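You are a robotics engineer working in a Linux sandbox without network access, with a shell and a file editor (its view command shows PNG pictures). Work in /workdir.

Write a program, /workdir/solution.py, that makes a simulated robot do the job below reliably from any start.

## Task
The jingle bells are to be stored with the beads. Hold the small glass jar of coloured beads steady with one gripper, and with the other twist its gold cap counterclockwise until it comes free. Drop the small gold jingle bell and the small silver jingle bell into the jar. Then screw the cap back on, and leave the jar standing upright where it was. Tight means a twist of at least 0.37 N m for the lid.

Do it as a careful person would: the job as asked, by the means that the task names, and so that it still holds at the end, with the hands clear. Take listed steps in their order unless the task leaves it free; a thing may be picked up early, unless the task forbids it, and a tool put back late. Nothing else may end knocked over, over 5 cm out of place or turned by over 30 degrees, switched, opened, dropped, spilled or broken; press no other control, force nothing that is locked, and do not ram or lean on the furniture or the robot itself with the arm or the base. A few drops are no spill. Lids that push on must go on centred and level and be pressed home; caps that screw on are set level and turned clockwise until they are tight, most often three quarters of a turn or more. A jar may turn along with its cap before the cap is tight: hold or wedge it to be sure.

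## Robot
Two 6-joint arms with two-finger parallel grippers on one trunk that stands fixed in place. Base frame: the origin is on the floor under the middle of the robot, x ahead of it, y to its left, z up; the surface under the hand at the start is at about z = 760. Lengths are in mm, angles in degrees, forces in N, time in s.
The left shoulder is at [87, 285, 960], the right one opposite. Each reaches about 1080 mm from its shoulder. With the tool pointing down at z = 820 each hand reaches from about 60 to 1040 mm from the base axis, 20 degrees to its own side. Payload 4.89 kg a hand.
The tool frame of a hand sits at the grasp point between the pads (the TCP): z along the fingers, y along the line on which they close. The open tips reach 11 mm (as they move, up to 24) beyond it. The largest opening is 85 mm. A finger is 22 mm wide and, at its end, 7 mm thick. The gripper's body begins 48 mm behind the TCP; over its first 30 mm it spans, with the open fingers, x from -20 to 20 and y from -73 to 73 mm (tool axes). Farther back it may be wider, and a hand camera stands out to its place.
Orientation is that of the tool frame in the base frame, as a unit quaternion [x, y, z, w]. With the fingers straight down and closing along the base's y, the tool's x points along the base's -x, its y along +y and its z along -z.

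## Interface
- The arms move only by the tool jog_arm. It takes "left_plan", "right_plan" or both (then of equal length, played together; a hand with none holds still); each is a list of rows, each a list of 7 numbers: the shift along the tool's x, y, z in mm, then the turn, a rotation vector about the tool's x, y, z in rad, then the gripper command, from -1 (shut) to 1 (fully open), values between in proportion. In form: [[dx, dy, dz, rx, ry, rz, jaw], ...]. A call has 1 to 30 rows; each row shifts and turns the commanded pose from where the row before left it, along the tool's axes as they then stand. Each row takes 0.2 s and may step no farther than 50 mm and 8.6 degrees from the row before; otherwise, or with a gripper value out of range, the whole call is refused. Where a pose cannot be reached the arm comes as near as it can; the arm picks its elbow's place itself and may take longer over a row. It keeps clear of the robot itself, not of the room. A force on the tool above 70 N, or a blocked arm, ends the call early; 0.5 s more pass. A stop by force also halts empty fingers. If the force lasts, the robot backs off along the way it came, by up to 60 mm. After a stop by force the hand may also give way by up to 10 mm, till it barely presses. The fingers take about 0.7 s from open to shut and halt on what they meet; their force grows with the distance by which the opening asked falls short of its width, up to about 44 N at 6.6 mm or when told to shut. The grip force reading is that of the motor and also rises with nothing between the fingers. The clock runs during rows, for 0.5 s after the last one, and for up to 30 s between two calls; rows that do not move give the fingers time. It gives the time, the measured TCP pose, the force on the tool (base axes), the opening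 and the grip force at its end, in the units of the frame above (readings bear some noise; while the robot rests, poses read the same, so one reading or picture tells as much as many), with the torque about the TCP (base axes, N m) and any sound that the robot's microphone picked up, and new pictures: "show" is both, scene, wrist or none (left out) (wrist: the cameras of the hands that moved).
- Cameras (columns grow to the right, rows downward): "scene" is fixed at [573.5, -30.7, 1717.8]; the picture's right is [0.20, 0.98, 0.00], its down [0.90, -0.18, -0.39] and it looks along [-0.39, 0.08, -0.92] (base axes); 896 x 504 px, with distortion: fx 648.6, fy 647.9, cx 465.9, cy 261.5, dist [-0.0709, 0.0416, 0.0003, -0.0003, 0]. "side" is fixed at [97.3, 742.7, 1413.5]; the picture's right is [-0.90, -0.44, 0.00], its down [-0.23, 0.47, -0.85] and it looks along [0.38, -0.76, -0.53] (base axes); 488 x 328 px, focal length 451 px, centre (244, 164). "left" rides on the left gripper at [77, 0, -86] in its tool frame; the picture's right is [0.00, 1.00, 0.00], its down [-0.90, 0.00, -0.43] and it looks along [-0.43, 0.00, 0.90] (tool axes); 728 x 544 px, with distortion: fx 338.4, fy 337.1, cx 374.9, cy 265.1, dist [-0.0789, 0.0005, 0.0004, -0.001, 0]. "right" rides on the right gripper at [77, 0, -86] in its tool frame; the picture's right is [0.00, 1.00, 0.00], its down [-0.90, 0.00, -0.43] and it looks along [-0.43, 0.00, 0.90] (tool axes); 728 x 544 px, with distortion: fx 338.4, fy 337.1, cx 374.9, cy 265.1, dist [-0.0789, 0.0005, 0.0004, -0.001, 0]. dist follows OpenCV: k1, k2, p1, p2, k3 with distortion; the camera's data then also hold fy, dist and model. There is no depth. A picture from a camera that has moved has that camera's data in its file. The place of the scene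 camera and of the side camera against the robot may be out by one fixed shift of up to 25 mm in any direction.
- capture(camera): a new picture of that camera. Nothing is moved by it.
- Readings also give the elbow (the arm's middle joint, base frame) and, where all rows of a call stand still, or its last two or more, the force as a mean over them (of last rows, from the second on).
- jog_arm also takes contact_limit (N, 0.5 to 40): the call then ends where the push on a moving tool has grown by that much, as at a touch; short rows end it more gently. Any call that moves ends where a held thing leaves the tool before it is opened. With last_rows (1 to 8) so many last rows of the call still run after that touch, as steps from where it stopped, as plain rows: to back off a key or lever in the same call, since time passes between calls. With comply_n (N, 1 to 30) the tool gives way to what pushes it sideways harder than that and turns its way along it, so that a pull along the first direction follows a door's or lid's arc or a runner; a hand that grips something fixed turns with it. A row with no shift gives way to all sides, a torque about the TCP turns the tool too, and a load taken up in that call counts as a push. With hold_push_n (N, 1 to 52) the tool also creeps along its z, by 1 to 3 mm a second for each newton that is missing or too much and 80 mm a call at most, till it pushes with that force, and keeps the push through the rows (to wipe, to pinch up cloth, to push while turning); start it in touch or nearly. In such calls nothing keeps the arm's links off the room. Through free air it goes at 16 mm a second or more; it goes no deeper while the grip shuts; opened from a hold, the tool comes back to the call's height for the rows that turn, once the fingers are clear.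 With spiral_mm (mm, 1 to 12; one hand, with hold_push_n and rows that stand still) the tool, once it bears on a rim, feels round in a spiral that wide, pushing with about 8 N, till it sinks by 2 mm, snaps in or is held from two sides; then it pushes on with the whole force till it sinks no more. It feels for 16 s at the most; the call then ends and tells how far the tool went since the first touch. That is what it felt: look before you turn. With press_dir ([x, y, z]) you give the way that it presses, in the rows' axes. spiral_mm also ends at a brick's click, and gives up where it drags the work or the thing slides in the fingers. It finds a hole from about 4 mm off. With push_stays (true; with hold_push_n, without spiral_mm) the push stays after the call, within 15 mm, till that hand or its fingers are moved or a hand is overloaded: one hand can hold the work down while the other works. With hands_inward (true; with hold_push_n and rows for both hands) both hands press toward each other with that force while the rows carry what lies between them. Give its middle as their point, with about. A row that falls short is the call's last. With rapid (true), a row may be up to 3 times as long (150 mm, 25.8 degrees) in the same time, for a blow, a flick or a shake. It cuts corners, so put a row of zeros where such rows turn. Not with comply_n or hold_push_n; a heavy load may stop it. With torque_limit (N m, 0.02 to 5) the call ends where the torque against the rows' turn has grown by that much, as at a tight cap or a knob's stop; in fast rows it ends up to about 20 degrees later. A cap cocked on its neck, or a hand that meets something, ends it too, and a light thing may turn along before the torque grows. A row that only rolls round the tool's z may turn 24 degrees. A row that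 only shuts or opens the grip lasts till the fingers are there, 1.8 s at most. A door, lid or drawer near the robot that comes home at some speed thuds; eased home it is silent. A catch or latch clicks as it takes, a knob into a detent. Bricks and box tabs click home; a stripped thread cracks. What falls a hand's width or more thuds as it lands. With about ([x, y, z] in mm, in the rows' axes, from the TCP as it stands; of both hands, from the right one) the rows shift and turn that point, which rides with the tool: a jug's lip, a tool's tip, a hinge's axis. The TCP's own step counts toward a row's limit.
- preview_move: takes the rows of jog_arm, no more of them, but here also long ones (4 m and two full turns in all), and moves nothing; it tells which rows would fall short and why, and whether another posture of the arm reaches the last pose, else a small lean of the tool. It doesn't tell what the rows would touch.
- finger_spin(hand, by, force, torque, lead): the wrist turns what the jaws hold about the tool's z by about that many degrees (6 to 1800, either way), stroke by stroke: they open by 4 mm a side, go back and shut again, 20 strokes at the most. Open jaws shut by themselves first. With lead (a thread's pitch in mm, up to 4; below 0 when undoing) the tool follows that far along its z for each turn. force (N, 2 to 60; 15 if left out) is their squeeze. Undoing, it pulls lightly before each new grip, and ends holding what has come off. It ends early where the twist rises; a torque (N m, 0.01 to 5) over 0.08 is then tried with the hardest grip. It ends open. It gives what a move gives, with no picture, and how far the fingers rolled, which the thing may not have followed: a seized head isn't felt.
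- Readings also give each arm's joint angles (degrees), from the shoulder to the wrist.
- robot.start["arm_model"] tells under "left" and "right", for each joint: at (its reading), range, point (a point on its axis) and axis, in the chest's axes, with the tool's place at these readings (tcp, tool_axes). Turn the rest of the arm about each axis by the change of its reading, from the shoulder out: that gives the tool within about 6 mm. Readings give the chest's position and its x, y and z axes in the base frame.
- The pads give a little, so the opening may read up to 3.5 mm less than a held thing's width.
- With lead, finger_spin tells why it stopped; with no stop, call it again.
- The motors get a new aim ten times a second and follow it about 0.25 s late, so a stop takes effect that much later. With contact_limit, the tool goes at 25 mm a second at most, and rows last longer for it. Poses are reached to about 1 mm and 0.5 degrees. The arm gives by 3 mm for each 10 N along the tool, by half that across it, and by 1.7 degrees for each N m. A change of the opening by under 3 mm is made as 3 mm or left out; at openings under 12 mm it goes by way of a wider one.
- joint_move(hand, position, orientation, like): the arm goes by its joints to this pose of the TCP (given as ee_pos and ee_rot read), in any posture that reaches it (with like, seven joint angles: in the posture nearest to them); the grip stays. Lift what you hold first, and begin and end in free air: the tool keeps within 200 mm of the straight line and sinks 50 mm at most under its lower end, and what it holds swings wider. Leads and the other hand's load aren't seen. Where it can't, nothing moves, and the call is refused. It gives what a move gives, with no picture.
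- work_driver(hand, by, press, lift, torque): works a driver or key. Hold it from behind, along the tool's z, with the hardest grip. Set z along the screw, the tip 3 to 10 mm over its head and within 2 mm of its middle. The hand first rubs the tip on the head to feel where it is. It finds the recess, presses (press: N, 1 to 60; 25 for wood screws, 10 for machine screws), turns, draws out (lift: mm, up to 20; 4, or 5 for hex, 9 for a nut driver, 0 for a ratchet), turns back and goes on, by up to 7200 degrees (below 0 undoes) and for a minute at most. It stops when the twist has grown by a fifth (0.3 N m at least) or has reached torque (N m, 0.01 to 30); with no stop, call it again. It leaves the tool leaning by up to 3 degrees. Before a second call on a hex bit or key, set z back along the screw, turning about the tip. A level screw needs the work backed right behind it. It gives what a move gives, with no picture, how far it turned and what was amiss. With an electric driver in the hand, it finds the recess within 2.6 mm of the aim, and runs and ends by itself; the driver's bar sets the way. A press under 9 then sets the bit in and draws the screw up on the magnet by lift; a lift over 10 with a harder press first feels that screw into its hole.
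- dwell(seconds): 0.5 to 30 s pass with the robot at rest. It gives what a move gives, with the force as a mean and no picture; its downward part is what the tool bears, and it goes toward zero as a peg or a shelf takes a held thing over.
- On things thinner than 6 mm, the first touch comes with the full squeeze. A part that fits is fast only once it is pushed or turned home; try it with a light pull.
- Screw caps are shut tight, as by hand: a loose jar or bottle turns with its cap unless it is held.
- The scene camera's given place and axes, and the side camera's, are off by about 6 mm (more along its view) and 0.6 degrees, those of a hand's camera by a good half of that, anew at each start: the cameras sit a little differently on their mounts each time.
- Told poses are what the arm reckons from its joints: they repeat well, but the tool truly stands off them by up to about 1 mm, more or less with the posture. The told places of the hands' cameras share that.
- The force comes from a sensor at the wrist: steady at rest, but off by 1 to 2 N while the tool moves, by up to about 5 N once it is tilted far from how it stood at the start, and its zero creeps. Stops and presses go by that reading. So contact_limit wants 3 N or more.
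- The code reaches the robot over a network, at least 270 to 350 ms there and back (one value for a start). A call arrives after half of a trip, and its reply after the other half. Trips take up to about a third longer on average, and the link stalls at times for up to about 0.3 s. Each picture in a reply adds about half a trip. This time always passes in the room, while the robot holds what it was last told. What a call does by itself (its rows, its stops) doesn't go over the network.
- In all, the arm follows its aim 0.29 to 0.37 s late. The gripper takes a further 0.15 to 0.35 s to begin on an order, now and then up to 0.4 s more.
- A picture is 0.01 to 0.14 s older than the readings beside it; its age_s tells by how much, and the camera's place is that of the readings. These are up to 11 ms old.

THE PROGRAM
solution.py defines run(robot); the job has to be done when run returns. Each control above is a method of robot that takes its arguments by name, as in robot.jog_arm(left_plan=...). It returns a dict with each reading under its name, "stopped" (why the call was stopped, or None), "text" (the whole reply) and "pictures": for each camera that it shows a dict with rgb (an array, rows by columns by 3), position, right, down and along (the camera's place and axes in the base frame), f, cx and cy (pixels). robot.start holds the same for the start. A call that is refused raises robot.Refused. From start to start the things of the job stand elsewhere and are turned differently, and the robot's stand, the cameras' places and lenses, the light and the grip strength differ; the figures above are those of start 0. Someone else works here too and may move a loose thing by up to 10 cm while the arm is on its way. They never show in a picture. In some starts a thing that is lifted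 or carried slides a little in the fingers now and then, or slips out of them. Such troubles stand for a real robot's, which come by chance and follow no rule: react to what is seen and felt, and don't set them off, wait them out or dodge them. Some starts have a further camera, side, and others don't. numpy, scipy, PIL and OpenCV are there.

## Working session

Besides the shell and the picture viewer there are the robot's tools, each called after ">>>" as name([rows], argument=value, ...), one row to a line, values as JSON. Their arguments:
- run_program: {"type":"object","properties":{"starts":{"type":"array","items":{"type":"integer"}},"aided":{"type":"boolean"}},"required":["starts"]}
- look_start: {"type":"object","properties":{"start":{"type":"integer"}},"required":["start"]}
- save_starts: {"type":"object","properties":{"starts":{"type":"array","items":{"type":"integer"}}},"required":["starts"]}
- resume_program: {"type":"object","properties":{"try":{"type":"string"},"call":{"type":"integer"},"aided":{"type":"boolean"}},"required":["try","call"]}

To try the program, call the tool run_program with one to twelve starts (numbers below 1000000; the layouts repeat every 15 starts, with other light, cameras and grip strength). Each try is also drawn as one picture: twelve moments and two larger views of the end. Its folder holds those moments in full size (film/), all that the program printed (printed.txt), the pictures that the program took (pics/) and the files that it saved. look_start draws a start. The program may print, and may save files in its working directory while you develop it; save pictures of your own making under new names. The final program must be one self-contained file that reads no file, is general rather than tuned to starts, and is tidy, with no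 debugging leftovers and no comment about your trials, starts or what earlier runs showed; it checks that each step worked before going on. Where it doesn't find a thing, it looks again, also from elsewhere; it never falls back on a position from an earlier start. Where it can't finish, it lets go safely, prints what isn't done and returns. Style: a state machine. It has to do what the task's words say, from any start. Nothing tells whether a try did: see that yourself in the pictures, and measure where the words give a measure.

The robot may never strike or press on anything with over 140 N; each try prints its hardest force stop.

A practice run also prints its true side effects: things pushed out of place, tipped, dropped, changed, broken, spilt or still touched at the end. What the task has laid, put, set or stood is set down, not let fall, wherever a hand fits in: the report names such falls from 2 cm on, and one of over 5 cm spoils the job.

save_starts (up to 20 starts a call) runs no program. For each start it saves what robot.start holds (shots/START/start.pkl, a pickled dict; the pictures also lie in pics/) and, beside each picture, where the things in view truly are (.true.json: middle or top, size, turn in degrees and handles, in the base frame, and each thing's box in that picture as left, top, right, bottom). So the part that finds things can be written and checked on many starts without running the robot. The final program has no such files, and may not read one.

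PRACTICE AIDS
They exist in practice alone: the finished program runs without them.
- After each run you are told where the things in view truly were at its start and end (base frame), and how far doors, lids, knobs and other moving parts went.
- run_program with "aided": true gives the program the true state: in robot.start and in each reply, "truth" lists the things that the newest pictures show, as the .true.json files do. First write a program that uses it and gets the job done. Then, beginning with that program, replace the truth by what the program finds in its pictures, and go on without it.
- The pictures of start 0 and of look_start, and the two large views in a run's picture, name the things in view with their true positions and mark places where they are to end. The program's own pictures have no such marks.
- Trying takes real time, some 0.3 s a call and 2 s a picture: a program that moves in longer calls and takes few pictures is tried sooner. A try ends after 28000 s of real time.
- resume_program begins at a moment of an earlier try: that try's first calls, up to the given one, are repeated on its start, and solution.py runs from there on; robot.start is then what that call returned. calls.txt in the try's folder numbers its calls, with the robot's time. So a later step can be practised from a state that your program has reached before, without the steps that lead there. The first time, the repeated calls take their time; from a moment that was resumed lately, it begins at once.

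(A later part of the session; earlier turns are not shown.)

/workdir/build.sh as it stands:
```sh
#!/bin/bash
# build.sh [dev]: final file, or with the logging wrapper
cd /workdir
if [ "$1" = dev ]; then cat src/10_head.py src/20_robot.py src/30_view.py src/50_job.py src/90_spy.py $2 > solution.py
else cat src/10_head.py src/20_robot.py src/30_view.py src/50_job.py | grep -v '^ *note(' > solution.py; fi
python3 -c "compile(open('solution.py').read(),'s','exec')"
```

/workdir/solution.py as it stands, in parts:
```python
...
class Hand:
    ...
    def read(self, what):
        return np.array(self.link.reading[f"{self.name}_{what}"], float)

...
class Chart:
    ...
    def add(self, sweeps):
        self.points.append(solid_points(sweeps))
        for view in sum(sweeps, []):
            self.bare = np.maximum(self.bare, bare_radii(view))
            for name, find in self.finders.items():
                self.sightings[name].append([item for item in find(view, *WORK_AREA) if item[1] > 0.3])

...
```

```bash
cd /workdir && sed -n 1,420p src/50_job.py
```

```text
# ---------------------------------------------------------------- the job

def toward(xy, bearing, distance):
    return xy[:2] + distance * np.array([np.cos(np.radians(bearing)), np.sin(np.radians(bearing))])


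def rings(xy, *sizes):
    """Places on rings round a place; each size is a radius and a number of places."""
    return [toward(xy, bearing, radius) for radius, count in sizes for bearing in np.arange(count) * 360 / count]


def over(xy, z, yaw):
    """The pose from which a gold circle at the height z is looked at."""
    return make_pose(xy, max(z + LOOK, CARRY), yaw)


def at_middle(xy, height, beyond, yaw, tilt):
    """The pose that has the middle of a thing on the table so far beyond the TCP."""
    return backed(make_pose(xy, TABLE + height, yaw, tilt), beyond)


def apart(a, b):
    """Distance seen from above."""
    return float(np.linalg.norm(a[:2] - b[:2]))


class Job:
    """The state machine: each state is a method that returns the next one, or None at the end.

    survey > hold_jar > aim_at_cap > unscrew > park_cap > (pick_bell > drop_bell > check_bell, twice)
    > measure_neck > fetch_cap > set_cap > check_cap > hold_jar > aim_at_cap > tighten > check_tight > finish

    A step that fails leads back to an earlier one, and to the survey if a thing is out of sight.
    A cap that the survey finds on the table goes through feel_cap, tip_cap and find_standing_cap
    until it lies right side up.
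    """

    def __init__(self, robot):
        self.link = Link(robot)
        self.holder, self.turner = self.link.hands
        self.bearing = None                             # of the hold, while the jar is held
        self.jar = None                                 # x, y
        self.cap = None                                 # x, y while it lies on the table
        self.cap_posture = None                         # FLAT or ON_EDGE, unless it is known to be right side up
        self.cap_top = CAP_TOP                          # its height while it is on the jar, else None
        self.cap_marks = None                           # how it sat in the fingers when it was taken
        self.opened = False                             # whether the cap has been turned at all
        self.twist = 0.0                                # with which it was screwed back on
        self.bells = {"gold": None, "silver": None}     # x, y of those that are still to be stored
        self.lost_bells = []
        self.failed_grasps, self.failed_holds = [], []
        self.charts, self.clutter = [], NO_POSTS

    def run(self):
        state, visits, setbacks = self.survey, Counter(), 0
        while state:
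            visits[state] += 1
            try:
                if visits[state] > MOST_VISITS:
                    raise Stuck(f"{state.__name__} keeps failing")
                state = state()
            except (Stuck, self.link.robot.Refused) as trouble:
                print(f"Held up: {trouble}.")
                self.let_go()
                setbacks += 1
                state = self.survey if setbacks < MOST_SETBACKS else None
        self.report()

    def next_step(self):
        """The state that goes on from what has been done so far, with empty hands."""
        if self.cap_top is None and self.cap_posture:
            return self.feel_cap if self.cap_posture == FLAT else self.find_standing_cap
        if self.cap_top is None:
            return self.pick_bell if self.bells else self.measure_neck
        return self.check_cap if self.opened else self.hold_jar

    def let_go(self):
        """Put back what is carried and take both hands away, as far as that can be done."""
        for hand in self.link.hands:
            hand.take_measured_pose()
        for step in (self.put_back, partial(self.withdraw, self.turner),
                     self.release_jar, partial(self.withdraw, self.holder)):
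            try:
                step()
            except (Stuck, self.link.robot.Refused) as trouble:
                print(f"While letting go: {trouble}.")

    def report(self):
        undone = [f"the {kind} bell isn't in the jar" for kind in self.bells]
        undone += [f"the {kind} bell got out of sight and may not be in the jar" for kind in self.lost_bells]
        if self.opened and self.twist < TIGHT:
            undone.append("the cap isn't screwed on tight")
        if self.jar is None:
            undone.append("the jar isn't seen to stand upright")
        if undone:
            print("Not done: " + "; ".join(undone) + ".")
        else:
            print(f"Both bells are in the jar, and its cap is on with {self.twist:.2f} N m.")

    # ------------------------------------------------------------ finding things

    @property
    def bell(self):
        """The kind of bell whose turn it is."""
        return next(iter(self.bells))

    def posts(self, *skipped):
        """All that stands on the table, as posts."""
        things = {kind: (xy, TABLE + 20, BELL_RADIUS + 1) for kind, xy in self.bells.items()}
        things["jar"] = self.jar, (self.cap_top or RIM) + 1, JAR_RADIUS
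        things["cap"] = self.cap, TABLE + 2 * (self.cap_posture or FLAT)[0] + 1, CAP_RADIUS + 1
        return np.vstack([self.clutter] + [[*xy, top, radius] for name, (xy, top, radius) in things.items()
                                           if xy is not None and name not in skipped])

    def sweep(self, ahead, aside):
        """Take both hands round a rectangle above the table; the views of each."""
        shots = {hand: [] for hand in self.link.hands}
        for x, y in ((470, 30), (470, 120), (320, 120), (320, 30)):
            stations = {hand: make_pose((x + ahead, y + aside + 170 * hand.side), HIGH, 180) for hand in shots}
            self.link.jog({hand: hand.rows_through([at_height(hand.pose, max(hand.pose[2], HIGH)), station])
                           for hand, station in stations.items()})
            for hand in shots:
                shots[hand].append(hand.picture())
        for hand in shots:
            if hand.camera_offset is None:
                views = [View(*shot) for shot in shots[hand]]
                hand.camera_offset = camera_offset(views, hand.position, hand.axes, hand.gap)
        return [[View(*shot, hand.axes @ hand.camera_offset) for shot in shots[hand]] for hand in shots]

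    def cap_tops(self):
        """The heights at which the cap may sit on the jar by now; None for off it."""
        return (None, CAP_TOP + CAP_LIFT, ON_RIM) if self.opened else (CAP_TOP,)

    def look_over(self):
        """Chart the table, from more places as long as something is missing; returns the names of what is."""
        finders = {("jar", top): partial(find_jars, top=top) for top in self.cap_tops()}
        finders.update({kind: partial(find_bells, kind=kind) for kind in self.bells})
        finders.update({FLAT: find_laid_caps, ON_EDGE: find_caps_on_edge})
        self.charts.append(Chart(finders))
        for ahead, aside in ((0, 0), (0, -170), (0, 170), (190, 0)):
            self.charts[-1].add(self.sweep(ahead, aside))
            missing = self.take_stock(enough=0.7 if ahead else 1.8)
            if not missing:
                break
        self.clutter = NO_POSTS
        self.clutter = np.vstack([find_posts(points, self.posts()) for points in self.charts[-1].points])
        return missing

    def take_stock(self, enough):
        """Take the things' places from the chart; returns the names of those that it doesn't show well enough."""
        chart = self.charts[-1]

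        def trusted(place, support):
            return place[:2] if support > enough else None

        self.cap_top = max(self.cap_tops(), key=lambda top: chart.agreed(("jar", top))[1])
        self.jar = trusted(*chart.agreed(("jar", self.cap_top)))
        self.bells = {kind: trusted(*chart.agreed(kind)) for kind in self.bells}
        self.cap, self.cap_posture = None, None
        if self.cap_top is None and self.jar is not None:
            flat, on_edge = (chart.agreed(posture, partial(self.may_be_cap, posture)) for posture in (FLAT, ON_EDGE))
            self.cap_posture = ON_EDGE if on_edge[1] > max(1.5 * flat[1], 1.8) else FLAT
            self.cap = trusted(*(flat if self.cap_posture == FLAT else on_edge))
        wanted = {"jar": self.jar, "cap": self.cap_top or self.cap, **self.bells}
        return [name for name, place in wanted.items() if place is None]

    def may_be_cap(self, posture, place):
        """Other gold things look like the cap. It lies where the first chart shows bare table, or no such thing."""
        first, last = self.charts[0], self.charts[-1]
        was_bare = np.mean([first.bare_round(xy) > 0 for xy in rings(place, (CAP_RADIUS, 16))]) > 0.9
        same_views = len(last.sightings[posture]) <= len(first.sightings[posture])
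        was_absent = same_views and first.weigh(posture, place)[1] < 0.5
        return (was_bare or was_absent) and apart(place, self.jar) > JAR_RADIUS + 10

    def sight(self, hand, find, xy):
        """The thing's place in a new picture: where it was, or else where it surely is now; or None."""
        view = hand.look()
        for reach, least in ((12, 0.3), (STRAY, 0.6)):
            found = [(sure, place) for place, sure in find(view, xy - reach, xy + reach)
                     if sure > least and apart(place, xy) < reach]
            if found:
                return max(found, key=lambda item: item[0])[1][:2]
        return None

    def hover(self, find, xy, pose_over):
        """Bring the turning hand over a thing, following it if it has been moved; its place, or None."""
        hand = self.turner
        for _ in range(4):
            pose = pose_over(xy)
            others = [make_pose(toward(xy, pose[3] + turn, -40), RIM + 110, pose[3] + turn) for turn in (0, -70, 70)]
            free = [other for other in others if hand.room([other], self.posts(), self.holder.shape()) > 0]
            for viewpoint in [pose] + free:
                hand.travel(viewpoint, self.posts())
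                if hand.lost_load():
                    return None
                seen = self.sight(hand, find, xy)
                if seen is not None:
                    break
            else:
                return None
            if apart(seen, xy) < 4:
                hand.travel(pose, self.posts())
                return seen
            xy = seen
        return None

    def measure(self, fit, xy, z, yaws, height_known):
        """(x, y, z) of a gold circle, or None. With the hand turned two ways, the camera's error drops out."""
        hand, views, terms = self.turner, [], []
        for yaw in yaws:
            hand.travel(over(xy, z, yaw), self.posts())
            views.append(hand.look())
            terms.append(np.hstack([np.eye(2), hand.axes[:2, :2]]))
        place = np.r_[xy, z]
        for reach in (9.0, 6.0, 5.0):
            seen, shares = zip(*(fit(view, place, reach) for view in views))
            x, y, along, across = np.linalg.solve(np.vstack(terms), np.array(seen)[:, :2].ravel())
            depth = views[0].position[2] - place[2]
            error = along if height_known else hand.sight_error * depth
            place = np.array([x, y, place[2] - (along - error) * depth / SIGHT_BASE])
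        note("   shares", np.array(shares), along, across)
        if min(shares) < 0.4 or abs(across) > 4 or abs(error) > 6:
            return None
        hand.sight_error = error / depth
        return place

    def free_yaws(self, xy, z, name):
        """Two yaws, a quarter turn apart, from which a circle is looked at; the last has room to grip it."""
        hand, posts, other = self.turner, self.posts(name), self.holder.shape()
        looking, gripping = {}, {}
        for yaw in range(45, 316, 15):
            hidden = name == "cap" and apart(toward(xy, yaw, 40), self.jar) < JAR_RADIUS + 15
            looking[yaw] = min(hand.room([over(xy, z, yaw)], posts, other, CAP_GAP), 20) - 15 * hidden
            gripping[yaw] = min(hand.room([make_pose(xy, z + CAP_GRIP, yaw)], posts, other, CAP_GAP), 20)

        def merit(pair):
            rooms = np.array([looking[pair[0]], looking[pair[1]], gripping[pair[1]]])
            turns = abs(pair[0] - hand.pose[3]) + abs(pair[1] - 180) + abs(pair[0] - 180) / 2
            return rooms.sum() + 3 * np.minimum(rooms, 0).sum() - 0.03 * turns

        first, last = max(((a, b) for a in looking for b in looking if abs(a - b) == 90), key=merit)
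        if min(looking[first], looking[last], gripping[last]) < -OVERLAP:
            raise Stuck(f"there is no room to get at the {name}")
        return first, last

    def pinpoint(self, name, find, fit, xy, z, height_known):
        """Follow a gold circle with the open turning hand and measure it; (x, y, z), or None."""
        self.turner.asked_gap = CAP_GAP
        seen = self.hover(find, xy, lambda place: over(place, z, self.free_yaws(place, z, name)[0]))
        return None if seen is None else self.measure(fit, seen, z, self.free_yaws(seen, z, name), height_known)

    def neck_shows(self, view):
        """Whether the open jar stands in its place under the carried cap."""
        ring, share = fit_ring(view, np.r_[self.jar, RING_HEIGHT], arc=60)
        note("neck_shows", ring[:2] - self.jar, share)
        return share > 0.4 and apart(ring, self.jar) < 4

    def cap_in_fingers(self, view):
        """Where the middle of the cap's top seems to be, along the tool's x and y."""
        hand = self.turner
        centre = hand.position + CAP_GRIP * hand.axes[:, 2]
        arc = view.bearing(centre) + np.radians(np.linspace(-60, 60, 30))
        place, _ = fit_circle(view, centre, CAP_RADIUS, arc, gold_edge, 7.0)
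        return (place - centre) @ hand.axes[:, :2]

    def cap_slide(self, view):
        """How far the cap seems to have slid in the fingers since it was taken."""
        return np.abs(self.cap_in_fingers(view) - self.cap_marks).max()

    # ------------------------------------------------------------ choosing poses

    def hold_pose(self, bearing):
        return backed(make_pose(self.jar, HOLD_HEIGHT, bearing, HOLD_TILT), HOLD_SETBACK)

    def plan_hold(self):
        """The hand and the bearing that leave most room, for its way in and for the other hand's strokes."""
        posts, options = self.posts("jar"), []
        for holder in self.link.hands:
            turner = holder.other
            away = turner.shape_at_rest()
            for angle in np.arange(15, 100, 7.5):
                bearing = 180 + holder.side * angle
                hold = self.hold_pose(bearing)
                way = [backed(hold, share * STAND_OFF) for share in (1.0, 0.5, 0.0)]
                way_in = holder.room([at_height(way[0], RIM + 80), *way], posts, away, OPEN)
                if way_in > -OVERLAP:
                    _, links = holder.shape(hold, holder.seed(hold))
                    strokes = [make_pose(self.jar, CAP_TOP + above, bearing + share * STROKE) for above, share in
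                               ((LOOK, 1), (LOOK, -1), (CAP_GRIP, -1), (CAP_GRIP, 0), (CAP_GRIP, 1))]
                    working = turner.room(strokes, posts, (links, links), CAP_GAP)
                    score = min(way_in, 25) + 8 * min(way_in, 0) + min(working, 15) + 2 * min(working, 0)
                    score -= 20 * sum(abs(bearing - failed) < 12 for failed in self.failed_holds)
                    options.append((score + 5 * (holder is self.holder) - 0.05 * abs(angle - 55), bearing, holder))
        score, bearing, holder = max(options, key=lambda option: option[0], default=(-np.inf, None, None))
        if not np.isfinite(score):
            raise Stuck("there is no room to hold the jar")
        return holder, bearing

    def choose_turner(self, xy, leaning=False):
        """Change hands if the other one gets at a place better, and take the idle one out of the way.

        A hand that is to lean far does so best on its own side.
        """
        def merit(hand):
            poses = [make_pose(xy, z, 180) for z in (CARRY, TABLE + 20)]
            room = min(hand.room(poses, NO_POSTS, hand.other.shape_at_rest()), 10)
            return room + leaning * (0.03 * hand.side * xy[1] + (hand is self.turner))

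        if merit(self.holder) > merit(self.turner):
            self.holder, self.turner = self.turner, self.holder
        self.withdraw(self.holder)

    def free_places(self, near):
        """(merit, place) for the cap on bare table, clear of everything."""
        posts = self.posts("cap")
        for xy in rings(near, (0, 1), (55, 9), (105, 18), (135, 18), (170, 18), (210, 18), (280, 18)):
            spare = (cdist([xy], posts[:, :2])[0] - posts[:, 3]).min() - CAP_RADIUS
            bare = max(chart.bare_round(xy) for chart in self.charts) - CAP_RADIUS
            if spare > 15 and bare > 25:
                yield min(spare, 45) / 2 + min(bare, 55) / 4 - 0.08 * apart(xy, near), xy

    def parking_pose(self):
        """Where the cap is best laid down, or None."""
        hand, posts, other = self.turner, self.posts(), self.holder.shape()
        options = []
        for merit, xy in self.free_places(self.jar):
            for turn in (0, np.copysign(45, 180 - hand.pose[3])):
                pose = make_pose(xy, TABLE + CAP_HEIGHT + CAP_GRIP, hand.pose[3] + turn)
                room = hand.room([backed(pose, 80), pose], posts, other, CAP_GAP)
                if room > 3:
                    options.append((merit + min(room, 25) - 0.04 * abs(turn), pose))
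        return max(options, key=lambda option: option[0], default=(0, None))[1]

    def cap_grasps(self, xy):
        """Leaning poses that take a fallen cap by its wall, the roomiest first.

        Where the first closes on a standing cap's faces, it squares the cap for the second, at right angles.
        """
        hand, posts, other = self.turner, self.posts("cap"), self.holder.shape()
        grasps = {yaw: at_middle(xy, *self.cap_posture, yaw, TIP_TILTS[0]) for yaw in range(30, 331, 15)}
        merits = {yaw: min(hand.room([backed(grasp, 70), grasp], posts, other), 10) - 0.03 * abs(yaw - hand.pose[3])
                  for yaw, grasp in grasps.items()}
        first = max(merits, key=merits.get)
        second = max((yaw for yaw in merits if abs(yaw - first) == 90), key=merits.get)
        if merits[first] < -OVERLAP:
            raise Stuck("there is no room to get at the cap")
        return [grasps[yaw] for yaw in (first, second) if merits[yaw] >= -OVERLAP]

    def tipping_place(self):
        """A place and a yaw at which the hand has room to lean both ways with the cap."""
        hand, posts, other = self.turner, self.posts("cap"), self.holder.shape()
        options = []
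        for merit, xy in self.free_places(self.cap):
            for yaw in 180 + hand.side * np.array([0, 30, 60, 90, 120]):
                ends = [at_middle(xy, *FLAT, yaw, tilt) for tilt in TIP_TILTS]
                room = min(hand.room([backed(end, 70), end], posts, other, OPEN) for end in ends)
                options.append((merit + min(room, 15) - 0.05 * abs(yaw - hand.pose[3]), room, xy, yaw))
        free = [option for option in options if option[1] > 0]
        if not free:
            raise Stuck("there is no room to turn the cap over")
        return max(free, key=lambda option: option[0])[2:]

    def bell_grasp(self, xy):
        """The pose that takes the bell with most room for the hand; it leans only where it has to."""
        hand, posts, other = self.turner, self.posts(self.bell), self.holder.shape()
        options = []
        for tilt in (90, 75, 105, 60):
            for yaw in range(75, 286, 15):
                pose = at_middle(xy, BELL_RADIUS + 0.14 * abs(tilt - 90), BELL_GRIP, yaw, tilt)
                room = hand.room([backed(pose, LOOK - BELL_GRIP), pose], posts, other, BELL_GAP)
                score = min(room, 25) + 2 * min(room, 0) - 0.03 * abs(yaw - 180) - 0.4 * abs(tilt - 90)
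                failures = sum(np.abs(pose - failed).max() < 20 for failed in self.failed_grasps)
                options.append((score - 10 * failures, room, pose))
            score, room, pose = max(options, key=lambda option: option[0])
            if score > 12:
                break
        if room < -OVERLAP:
            raise Stuck(f"there is no room to get at the {self.bell} bell")
        return pose

    # ------------------------------------------------------------ small actions

    def withdraw(self, hand):
        if hand.load is None:
            hand.asked_gap = OPEN
        if apart(hand.pose, hand.rest) > 10:
            hand.travel(hand.rest, self.posts())

    def release_jar(self):
        if self.bearing is not None:
            self.holder.grip(OPEN)
            self.bearing = None
            self.holder.move(backed(self.holder.pose, STAND_OFF), step=15)

    def take_cap(self, xy, top, yaw):
        """Grip the cap by its wall; whether it is between the fingers."""
        hand, pose = self.turner, make_pose(xy, top + CAP_GRIP, yaw)
        if hand.pose[2] > pose[2] + 8:
            if hand.move(at_height(pose, hand.pose[2]), pose, step=5, contact_limit=8):
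                return False
        else:
            hand.move(pose)
        hand.settle(pose, 0.5)
        return hand.close_on("cap")

    def lift_cap(self):
        """Draw the gripped cap up; whether it leaves the jar. If the jar stays on it, let go where it sat."""
        hand = self.turner
        hand.carry("cap")
        held_back = hand.move(at_height(hand.pose, CARRY), step=1.0, rest=1, contact_limit=PULL)
        if hand.lost_load() or (not held_back and self.neck_shows(hand.look())):
            self.cap_top = None
            return True
        hand.move(hand.load_source, step=1.0, contact_limit=PULL)
        hand.load = None
        hand.grip(CAP_GAP)
        return False
```

```bash
cd /workdir && sed -n 421,790p src/50_job.py
```

```text
    def leave(self, gap):
        """Open the turning hand and draw it back."""
        hand = self.turner
        hand.load = None
        hand.grip(gap)
        hand.move(backed(hand.pose, LOOK - CAP_GRIP), step=15)

    def set_down(self, pose):
        """Carry the load to a pose, lower it until it is borne and let go; whether that was done."""
        hand = self.turner
        hand.travel(at_height(pose, max(pose[2] + 25, hand.pose[2])), self.posts())
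        if not hand.lost_load() and not hand.move(at_height(pose, pose[2] + 12), step=5, contact_limit=6):
            hand.move(at_height(pose, pose[2] - 12), step=1.5, contact_limit=4)
        if hand.lost_load() or hand.position[2] > pose[2] + 11:
            return False
        self.leave(CAP_GAP if hand.load == "cap" else BELL_GAP)
        return True

    def put_back(self):
        """Set the turning hand's load, if any, down where it was taken."""
        hand = self.turner
        if hand.load and (hand.lost_load() or not self.set_down(hand.load_source)):
            self.leave(CAP_GAP)

    # ------------------------------------------------------------ states

    def survey(self):
        """Look the table over with both hands."""
        if self.charts:
            self.withdraw(self.turner)
            self.release_jar()
            self.withdraw(self.holder)
        for name in self.look_over():
            if name not in self.bells or not self.opened:
                raise Stuck(f"can't find the {name}" + " bell" * (name in self.bells))
            del self.bells[name]
            self.lost_bells.append(name)
        return self.next_step()

    def recover_load(self):
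        """Back away from where the load was lost."""
        hand = self.turner
        print(f"The {hand.load} slipped out of the fingers; looking for it.")
        hand.load = None
        hand.move(backed(hand.pose, 25), step=10)
        return self.survey

    def hold_jar(self):
        """Come in from the side, looking at each stage whether the jar is still there, and grip it."""
        hand, bearing = self.plan_hold()
        self.holder, self.turner = hand, hand.other
        self.withdraw(self.turner)
        hand.asked_gap = OPEN
        start = backed(self.hold_pose(bearing), STAND_OFF)
        try:
            hand.travel(at_height(start, RIM + 80), self.posts())
        except Stuck:
            self.failed_holds.append(bearing)
            self.withdraw(hand)
            return self.hold_jar
        for distance in (STAND_OFF, STAND_OFF / 2, 0.0, None):
            seen = self.sight(hand, partial(find_jars, top=self.cap_top), self.jar)
            if seen is None or apart(seen, self.jar) > (10 if distance == STAND_OFF else 6):
                break
            self.jar = seen
            if distance is None:
                if hand.close_on("jar"):
                    self.bearing = bearing
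                    return self.aim_at_cap
            elif hand.move(backed(self.hold_pose(bearing), distance), step=15, contact_limit=8):
                self.failed_holds.append(bearing)
                break
        hand.grip(OPEN)
        hand.move(start if hand.pose[2] < start[2] else hand.pose, at_height(start, RIM + 80), step=20)
        if seen is None:
            return self.survey
        self.jar = seen
        return self.hold_jar

    def aim_at_cap(self):
        """Measure the cap of the held jar, so that the strokes turn it about its own axis."""
        self.turner.asked_gap = CAP_GAP
        swing = STROKE if self.bells else -STROKE
        yaws = self.bearing + swing, self.bearing - swing
        top = self.measure(fit_cap, self.jar, self.cap_top, yaws, height_known=True)
        if top is None:
            return self.survey
        self.jar = top[:2]
        return self.unscrew if self.bells else self.tighten

    def unscrew(self):
        """Turn the cap counterclockwise stroke by stroke, until it follows a light pull.

        A half stroke comes first, so that the end of a thread of whole quarter turns is passed in mid-stroke.
        """
        hand, start, hold = self.turner, self.bearing - STROKE, self.holder.pose
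        first = [0.0] if self.opened else []        # a cap that was turned before may already be free
        self.opened, self.twist = True, 0.0
        for turn in first + [STROKE] + [2 * STROKE] * 12:
            if not self.take_cap(self.jar, self.cap_top, start):
                break
            self.cap_top += np.clip(CAP_TOP + CAP_LIFT + 1 - self.cap_top, 0, THREAD_PITCH * turn / 360)
            hand.move(make_pose(self.jar, self.cap_top + CAP_GRIP, start + turn), rest=2, torque_limit=MOST_TWIST)
            if self.lift_cap():
                return self.park_cap
            self.holder.move(hold)
        self.leave(CAP_GAP)
        return self.survey

    def park_cap(self):
        """Lay the cap on the table and let go of the jar."""
        hand = self.turner
        if hand.lost_load():
            return self.recover_load
        pose = self.parking_pose()
        if pose is None:
            if self.bearing is None:
                raise Stuck("there is no room for the cap")
            self.release_jar()
            self.withdraw(self.holder)
            return self.park_cap
        if not self.set_down(pose):
            if not hand.lost_load():
                self.clutter = np.vstack([self.clutter, [*pose[:2], hand.position[2] - CAP_GRIP, CAP_RADIUS]])
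                hand.move(at_height(pose, CARRY))
            return self.park_cap
        self.cap = self.sight(hand, find_laid_caps, pose[:2])
        self.release_jar()
        self.withdraw(self.holder)
        return self.survey if self.cap is None else self.next_step()

    def feel_cap(self):
        """Feel with shut fingers whether a cap that was out of sight lies right side up."""
        self.choose_turner(self.cap, leaning=True)
        hand = self.turner
        top = self.pinpoint("cap", find_laid_caps, fit_cap, self.cap, TABLE + CAP_HEIGHT, height_known=True)
        if top is None:
            return self.survey
        self.cap, touch = top[:2], make_pose(top, top[2] + FINGERTIP, hand.pose[3])
        hand.grip(SHUT)
        hand.move(backed(touch, 10), step=10)
        upright = hand.move(backed(touch, -8), step=1.5, contact_limit=4)
        hand.move(backed(touch, 20), step=10)
        if not upright:
            return self.tip_cap
        self.cap_posture = None
        return self.next_step()

    def find_standing_cap(self):
        """A cap on its edge may have rolled; follow it."""
        self.choose_turner(self.cap, leaning=True)
        self.turner.asked_gap = OPEN
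        self.cap = self.hover(find_caps_on_edge, self.cap, lambda xy: backed(self.cap_grasps(xy)[0], 70))
        return self.survey if self.cap is None else self.tip_cap

    def tip_cap(self):
        """Give a fallen cap a quarter turn: from its back onto its edge, or from there onto a face."""
        hand, posture = self.turner, self.cap_posture
        hand.asked_gap = OPEN
        xy, yaw = self.tipping_place()
        for grasp in self.cap_grasps(self.cap):
            hand.travel(backed(grasp, 50), self.posts())
            if not hand.move(grasp, step=5, contact_limit=5) and hand.close_on("cap"):
                break
            self.leave(OPEN)
        else:
            return self.survey
        hand.carry("cap")
        self.cap, self.cap_posture = None, ON_EDGE if posture == FLAT else FLAT
        hand.move(at_height(grasp, grasp[2] + 20), step=10)
        height = max(self.cap_posture[0], CAP_HEIGHT)       # held askew, a flat cap meets the table sooner
        if not hand.lost_load() and self.set_down(at_middle(xy, height, posture[1], yaw, TIP_TILTS[1])):
            self.cap = xy
            return self.next_step()
        if hand.lost_load():
            return self.recover_load
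        self.put_back()
        return self.survey

    def pick_bell(self):
        """Take the next bell off the table with the fingertips."""
        self.choose_turner(self.bells[self.bell])
        hand, kind = self.turner, self.bell
        hand.asked_gap = BELL_GAP

        def pose_over(xy):
            self.bells[kind] = xy
            return backed(self.bell_grasp(xy), LOOK - BELL_GRIP)

        seen = self.hover(partial(find_bells, kind=kind), self.bells[kind], pose_over)
        if seen is None:
            return self.survey
        grasp = backed(hand.pose, BELL_GRIP - LOOK) + np.r_[seen - self.bells[kind], 0, 0, 0]
        self.bells[kind] = seen
        hand.move(backed(grasp, 35), grasp, step=5, contact_limit=6)
        if not hand.close_on("bell"):
            self.failed_grasps.append(grasp)
            self.leave(BELL_GAP)
            return self.survey
        hand.carry("bell")
        self.bells[kind] = None
        hand.move(backed(grasp, 27), step=10)
        return self.drop_bell

    def drop_bell(self):
        """Carry the bell over the open jar and let it fall in from just above the rim."""
        hand = self.turner
        yaw = float(np.clip(hand.pose[3], 135, 225))

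        def pose_over(xy):
            self.jar = xy
            return make_pose(toward(xy, yaw, -10), RING_HEIGHT + LOOK, yaw)

        seen = None if hand.lost_load() else self.hover(find_open_jars, self.jar, pose_over)
        if seen is not None and not hand.lost_load():
            self.jar = seen
            hand.move(make_pose(seen, RIM + 39, yaw), make_pose(seen, RIM + 27, yaw), step=5, contact_limit=4)
        if hand.lost_load():
            return self.recover_load
        if seen is None or hand.pose[2] > RIM + 30:
            self.put_back()
            return self.survey
        hand.load = None
        hand.grip(BELL_GAP)
        hand.move(at_height(hand.pose, RING_HEIGHT + LOOK))
        return self.check_bell

    def check_bell(self):
        """The bell is stored if the jar still stands under the hand and the bell doesn't lie beside it."""
        view = self.turner.look()
        _, share = fit_ring(view, np.r_[self.jar, RING_HEIGHT], reach=8.0)
        strays = [place for place, sure in find_bells(view, self.jar - STRAY, self.jar + STRAY, self.bell)
                  if sure > 0.6 and apart(view.onto_plane(place, TABLE + 35), self.jar) > JAR_RADIUS]
        if share < 0.4 or strays:
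            return self.survey
        del self.bells[self.bell]
        return self.next_step()

    def measure_neck(self):
        """Find the middle of the open neck before the cap hides it."""
        self.choose_turner(self.cap)
        ring = self.pinpoint("jar", find_open_jars, fit_ring, self.jar, RING_HEIGHT, height_known=False)
        if ring is None:
            return self.survey
        self.jar = ring[:2]
        return self.fetch_cap

    def fetch_cap(self):
        """Take the cap off the table by its very middle."""
        hand = self.turner
        top = self.pinpoint("cap", find_laid_caps, fit_cap, self.cap, TABLE + CAP_HEIGHT, height_known=True)
        if top is None:
            return self.survey
        self.cap = top[:2]
        if not self.take_cap(self.cap, top[2], hand.pose[3]):
            self.leave(CAP_GAP)
            return self.survey
        self.cap, self.cap_marks = None, self.cap_in_fingers(hand.look())
        hand.carry("cap")
        hand.move(backed(hand.pose, 12), step=6)
        return self.set_cap

    def set_cap(self):
        """Lower the cap over the neck; where it lands on the rim, lift it and try a little to the side."""
        hand, on_rim = self.turner, ON_RIM + CAP_GRIP
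        yaw = float(np.clip(hand.pose[3], 135, 225))
        if not hand.lost_load():
            hand.travel(make_pose(self.jar, CARRY, yaw), self.posts())
        if hand.lost_load():
            return self.recover_load
        view = hand.look()
        note("set_cap", self.cap_slide(view))
        if not self.neck_shows(view):
            seen = self.hover(find_open_jars, self.jar, lambda xy: make_pose(toward(xy, yaw, -45), CARRY + 15, yaw))
            self.jar = self.jar if seen is None else seen
            return self.park_cap
        if self.cap_slide(view) > 2:
            return self.park_cap
        for xy in rings(self.jar, (0.0, 1), (1.3, 6), (2.4, 11)):
            pose = make_pose(xy, on_rim + 2.5, yaw)
            hand.move(at_height(hand.pose, max(hand.pose[2], pose[2])), pose, step=5, rest=1)
            hand.settle(pose)
            if not hand.lost_load():
                hand.move(at_height(pose, CAP_TOP + CAP_GRIP - 1), step=1.0, contact_limit=4)
            if hand.lost_load():
                return self.recover_load
            if hand.position[2] < on_rim - 4:
                slide = self.cap_slide(hand.look())
                note("seated", slide, hand.position[2])
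                if slide > 4:
                    break
                self.cap_top = CAP_TOP + CAP_LIFT
                self.leave(CAP_GAP)
                return self.check_cap
        hand.move(at_height(pose, CARRY), step=5)
        return self.park_cap

    def check_cap(self):
        """A cap that is to be turned has to sit low and level; one that lies on the rim is lifted off."""
        self.withdraw(self.holder)
        hand, find = self.turner, partial(find_jars, top=self.cap_top)
        top = self.pinpoint("jar", find, fit_cap, self.jar, self.cap_top, height_known=False)
        note("check_cap", None if top is None else top - np.r_[self.jar, CAP_TOP])
        if top is None:
            return self.survey
        self.jar, self.cap_top = top[:2], top[2]
        if self.cap_top < CAP_TOP + CAP_LIFT + 2.5:
            self.cap_top = min(self.cap_top, CAP_TOP + CAP_LIFT)
            return self.hold_jar
        if not self.take_cap(self.jar, self.cap_top, hand.pose[3]):
            self.leave(CAP_GAP)
            return self.check_cap
        if not self.lift_cap():
            self.leave(CAP_GAP)
            return self.hold_jar
        self.cap_posture = FLAT
        return self.park_cap

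    def tighten(self):
        """Turn the cap clockwise under a light push until the twist rises, then on in small steps."""
        hand, start, end = self.turner, self.bearing + STROKE, self.bearing - STROKE
        snug, twist = False, 0.0
        for _ in range(10):
            if not self.take_cap(self.jar, self.cap_top, start):
                self.leave(CAP_GAP)
                return self.survey
            if snug:
                idle = hand.read("torque")[2]
                while twist < FIRM and hand.pose[3] > end:
                    hand.move(hand.pose - [0, 0, 0, 3, 0], rest=2)
                    twist = max(twist, hand.read("torque")[2] - idle)
                break
            snug = hand.move(make_pose(hand.pose, hand.pose[2], end), turn=5, hold_push_n=5, torque_limit=0.3)
            self.cap_top = max(CAP_TOP, self.cap_top - THREAD_PITCH * (start - hand.pose[3]) / 360)
            hand.grip(CAP_GAP)
            hand.take_measured_pose()
        self.leave(CAP_GAP)
        self.twist = twist
        return self.check_tight

    def check_tight(self):
        """A cap that is still high, by its turns and by its look, is cocked; that or a slack one comes off again."""
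        yaws = self.bearing + STROKE, self.bearing - STROKE
        top = self.measure(fit_cap, self.jar, CAP_TOP + 1, yaws, height_known=False)
        note("check_tight", self.twist, self.cap_top - CAP_TOP, None if top is None else top[2] - CAP_TOP)
        if top is not None:
            self.jar, self.cap_top = top[:2], (self.cap_top + top[2]) / 2
        return self.finish if self.twist > TIGHT + 0.06 and self.cap_top < CAP_TOP + 2.2 else self.unscrew

    def finish(self):
        """Let go, and see that the jar stands where it was held."""
        self.withdraw(self.turner)
        self.release_jar()
        seen = self.sight(self.holder, partial(find_jars, top=CAP_TOP), self.jar)
        self.withdraw(self.holder)
        if seen is None:
            self.look_over()


def run(robot):
    Job(robot).run()
```

```bash
cd /workdir && ./build.sh && awk 'length>120{print FILENAME": "FNR": "length}' solution.py; (python3 -m pyflakes solution.py 2>&1 || true); grep -n "note(" solution.py; wc -l solution.py; md5sum solution.py; cp solution.py tmp/final_v2.py; grep -n "open(\|pickle\|truth" solution.py
```

```text
python3.13: No module named pyflakes
1575 solution.py
4fbdfa9a1323678279f4bc565dda8c4c  solution.py
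```

```bash
cd /workdir && cat > tmp/lint.py <<'E'
import ast, builtins, sys, re, symtable
src=open('solution.py').read(); t=ast.parse(src)
defs=set()
for n in t.body:
    if isinstance(n,(ast.FunctionDef,ast.ClassDef)): defs.add(n.name)
    elif isinstance(n,ast.Assign):
        for x in ast.walk(n):
            if isinstance(x,ast.Name) and isinstance(x.ctx,ast.Store): defs.add(x.id)
    elif isinstance(n,(ast.Import,ast.ImportFrom)):
        for a in n.names: defs.add(a.asname or a.name)
loads=[x.id for x in ast.walk(t) if isinstance(x,ast.Name) and isinstance(x.ctx,ast.Load)]
print("unused globals",[d for d in defs if d not in loads])
attrs=[x.attr for x in ast.walk(t) if isinstance(x,ast.Attribute) and isinstance(x.ctx,ast.Load)]
for c in t.body:
    if isinstance(c,ast.ClassDef):
        for m in c.body:
            if isinstance(m,ast.FunctionDef) and m.name not in attrs and not m.name.startswith('__'): print("unused method",m.name)
st=[x.attr for x in ast.walk(t) if isinstance(x,ast.Attribute) and isinstance(x.ctx,ast.Store)]
print("unused attrs",set(st)-set(attrs))
def walk(tab):
    for s in tab.get_symbols():
        if s.is_global() and s.is_referenced() and s.get_name() not in defs and not hasattr(builtins,s.get_name()): print("undefined",tab.get_name(),s.get_name())
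        if tab.get_type()=='function' and s.is_local() and s.is_assigned() and not s.is_referenced() and not s.get_name().startswith(('_','.')):
            used=any(s.get_name() in [y.get_name() for y in ch.get_symbols()] for ch in tab.get_children())
            if not used: print("unused local",tab.get_name(),s.get_name())
    for ch in tab.get_children(): walk(ch)
walk(symtable.symtable(src,'s','exec'))
E
python3 tmp/lint.py; grep -n "#" solution.py | grep -iv "^.*# ---" | wc -l; grep -niE "start [0-9]|trial|run [0-9]|debug|TODO" solution.py
```

```text
unused globals ['run']
unused attrs set()
unused local jog first
unused local sample pixels
unused local sweep x
unused local sweep y
unused local sight least
unused local cap_grasps hand
unused local cap_grasps posts
unused local cap_grasps other
52
```

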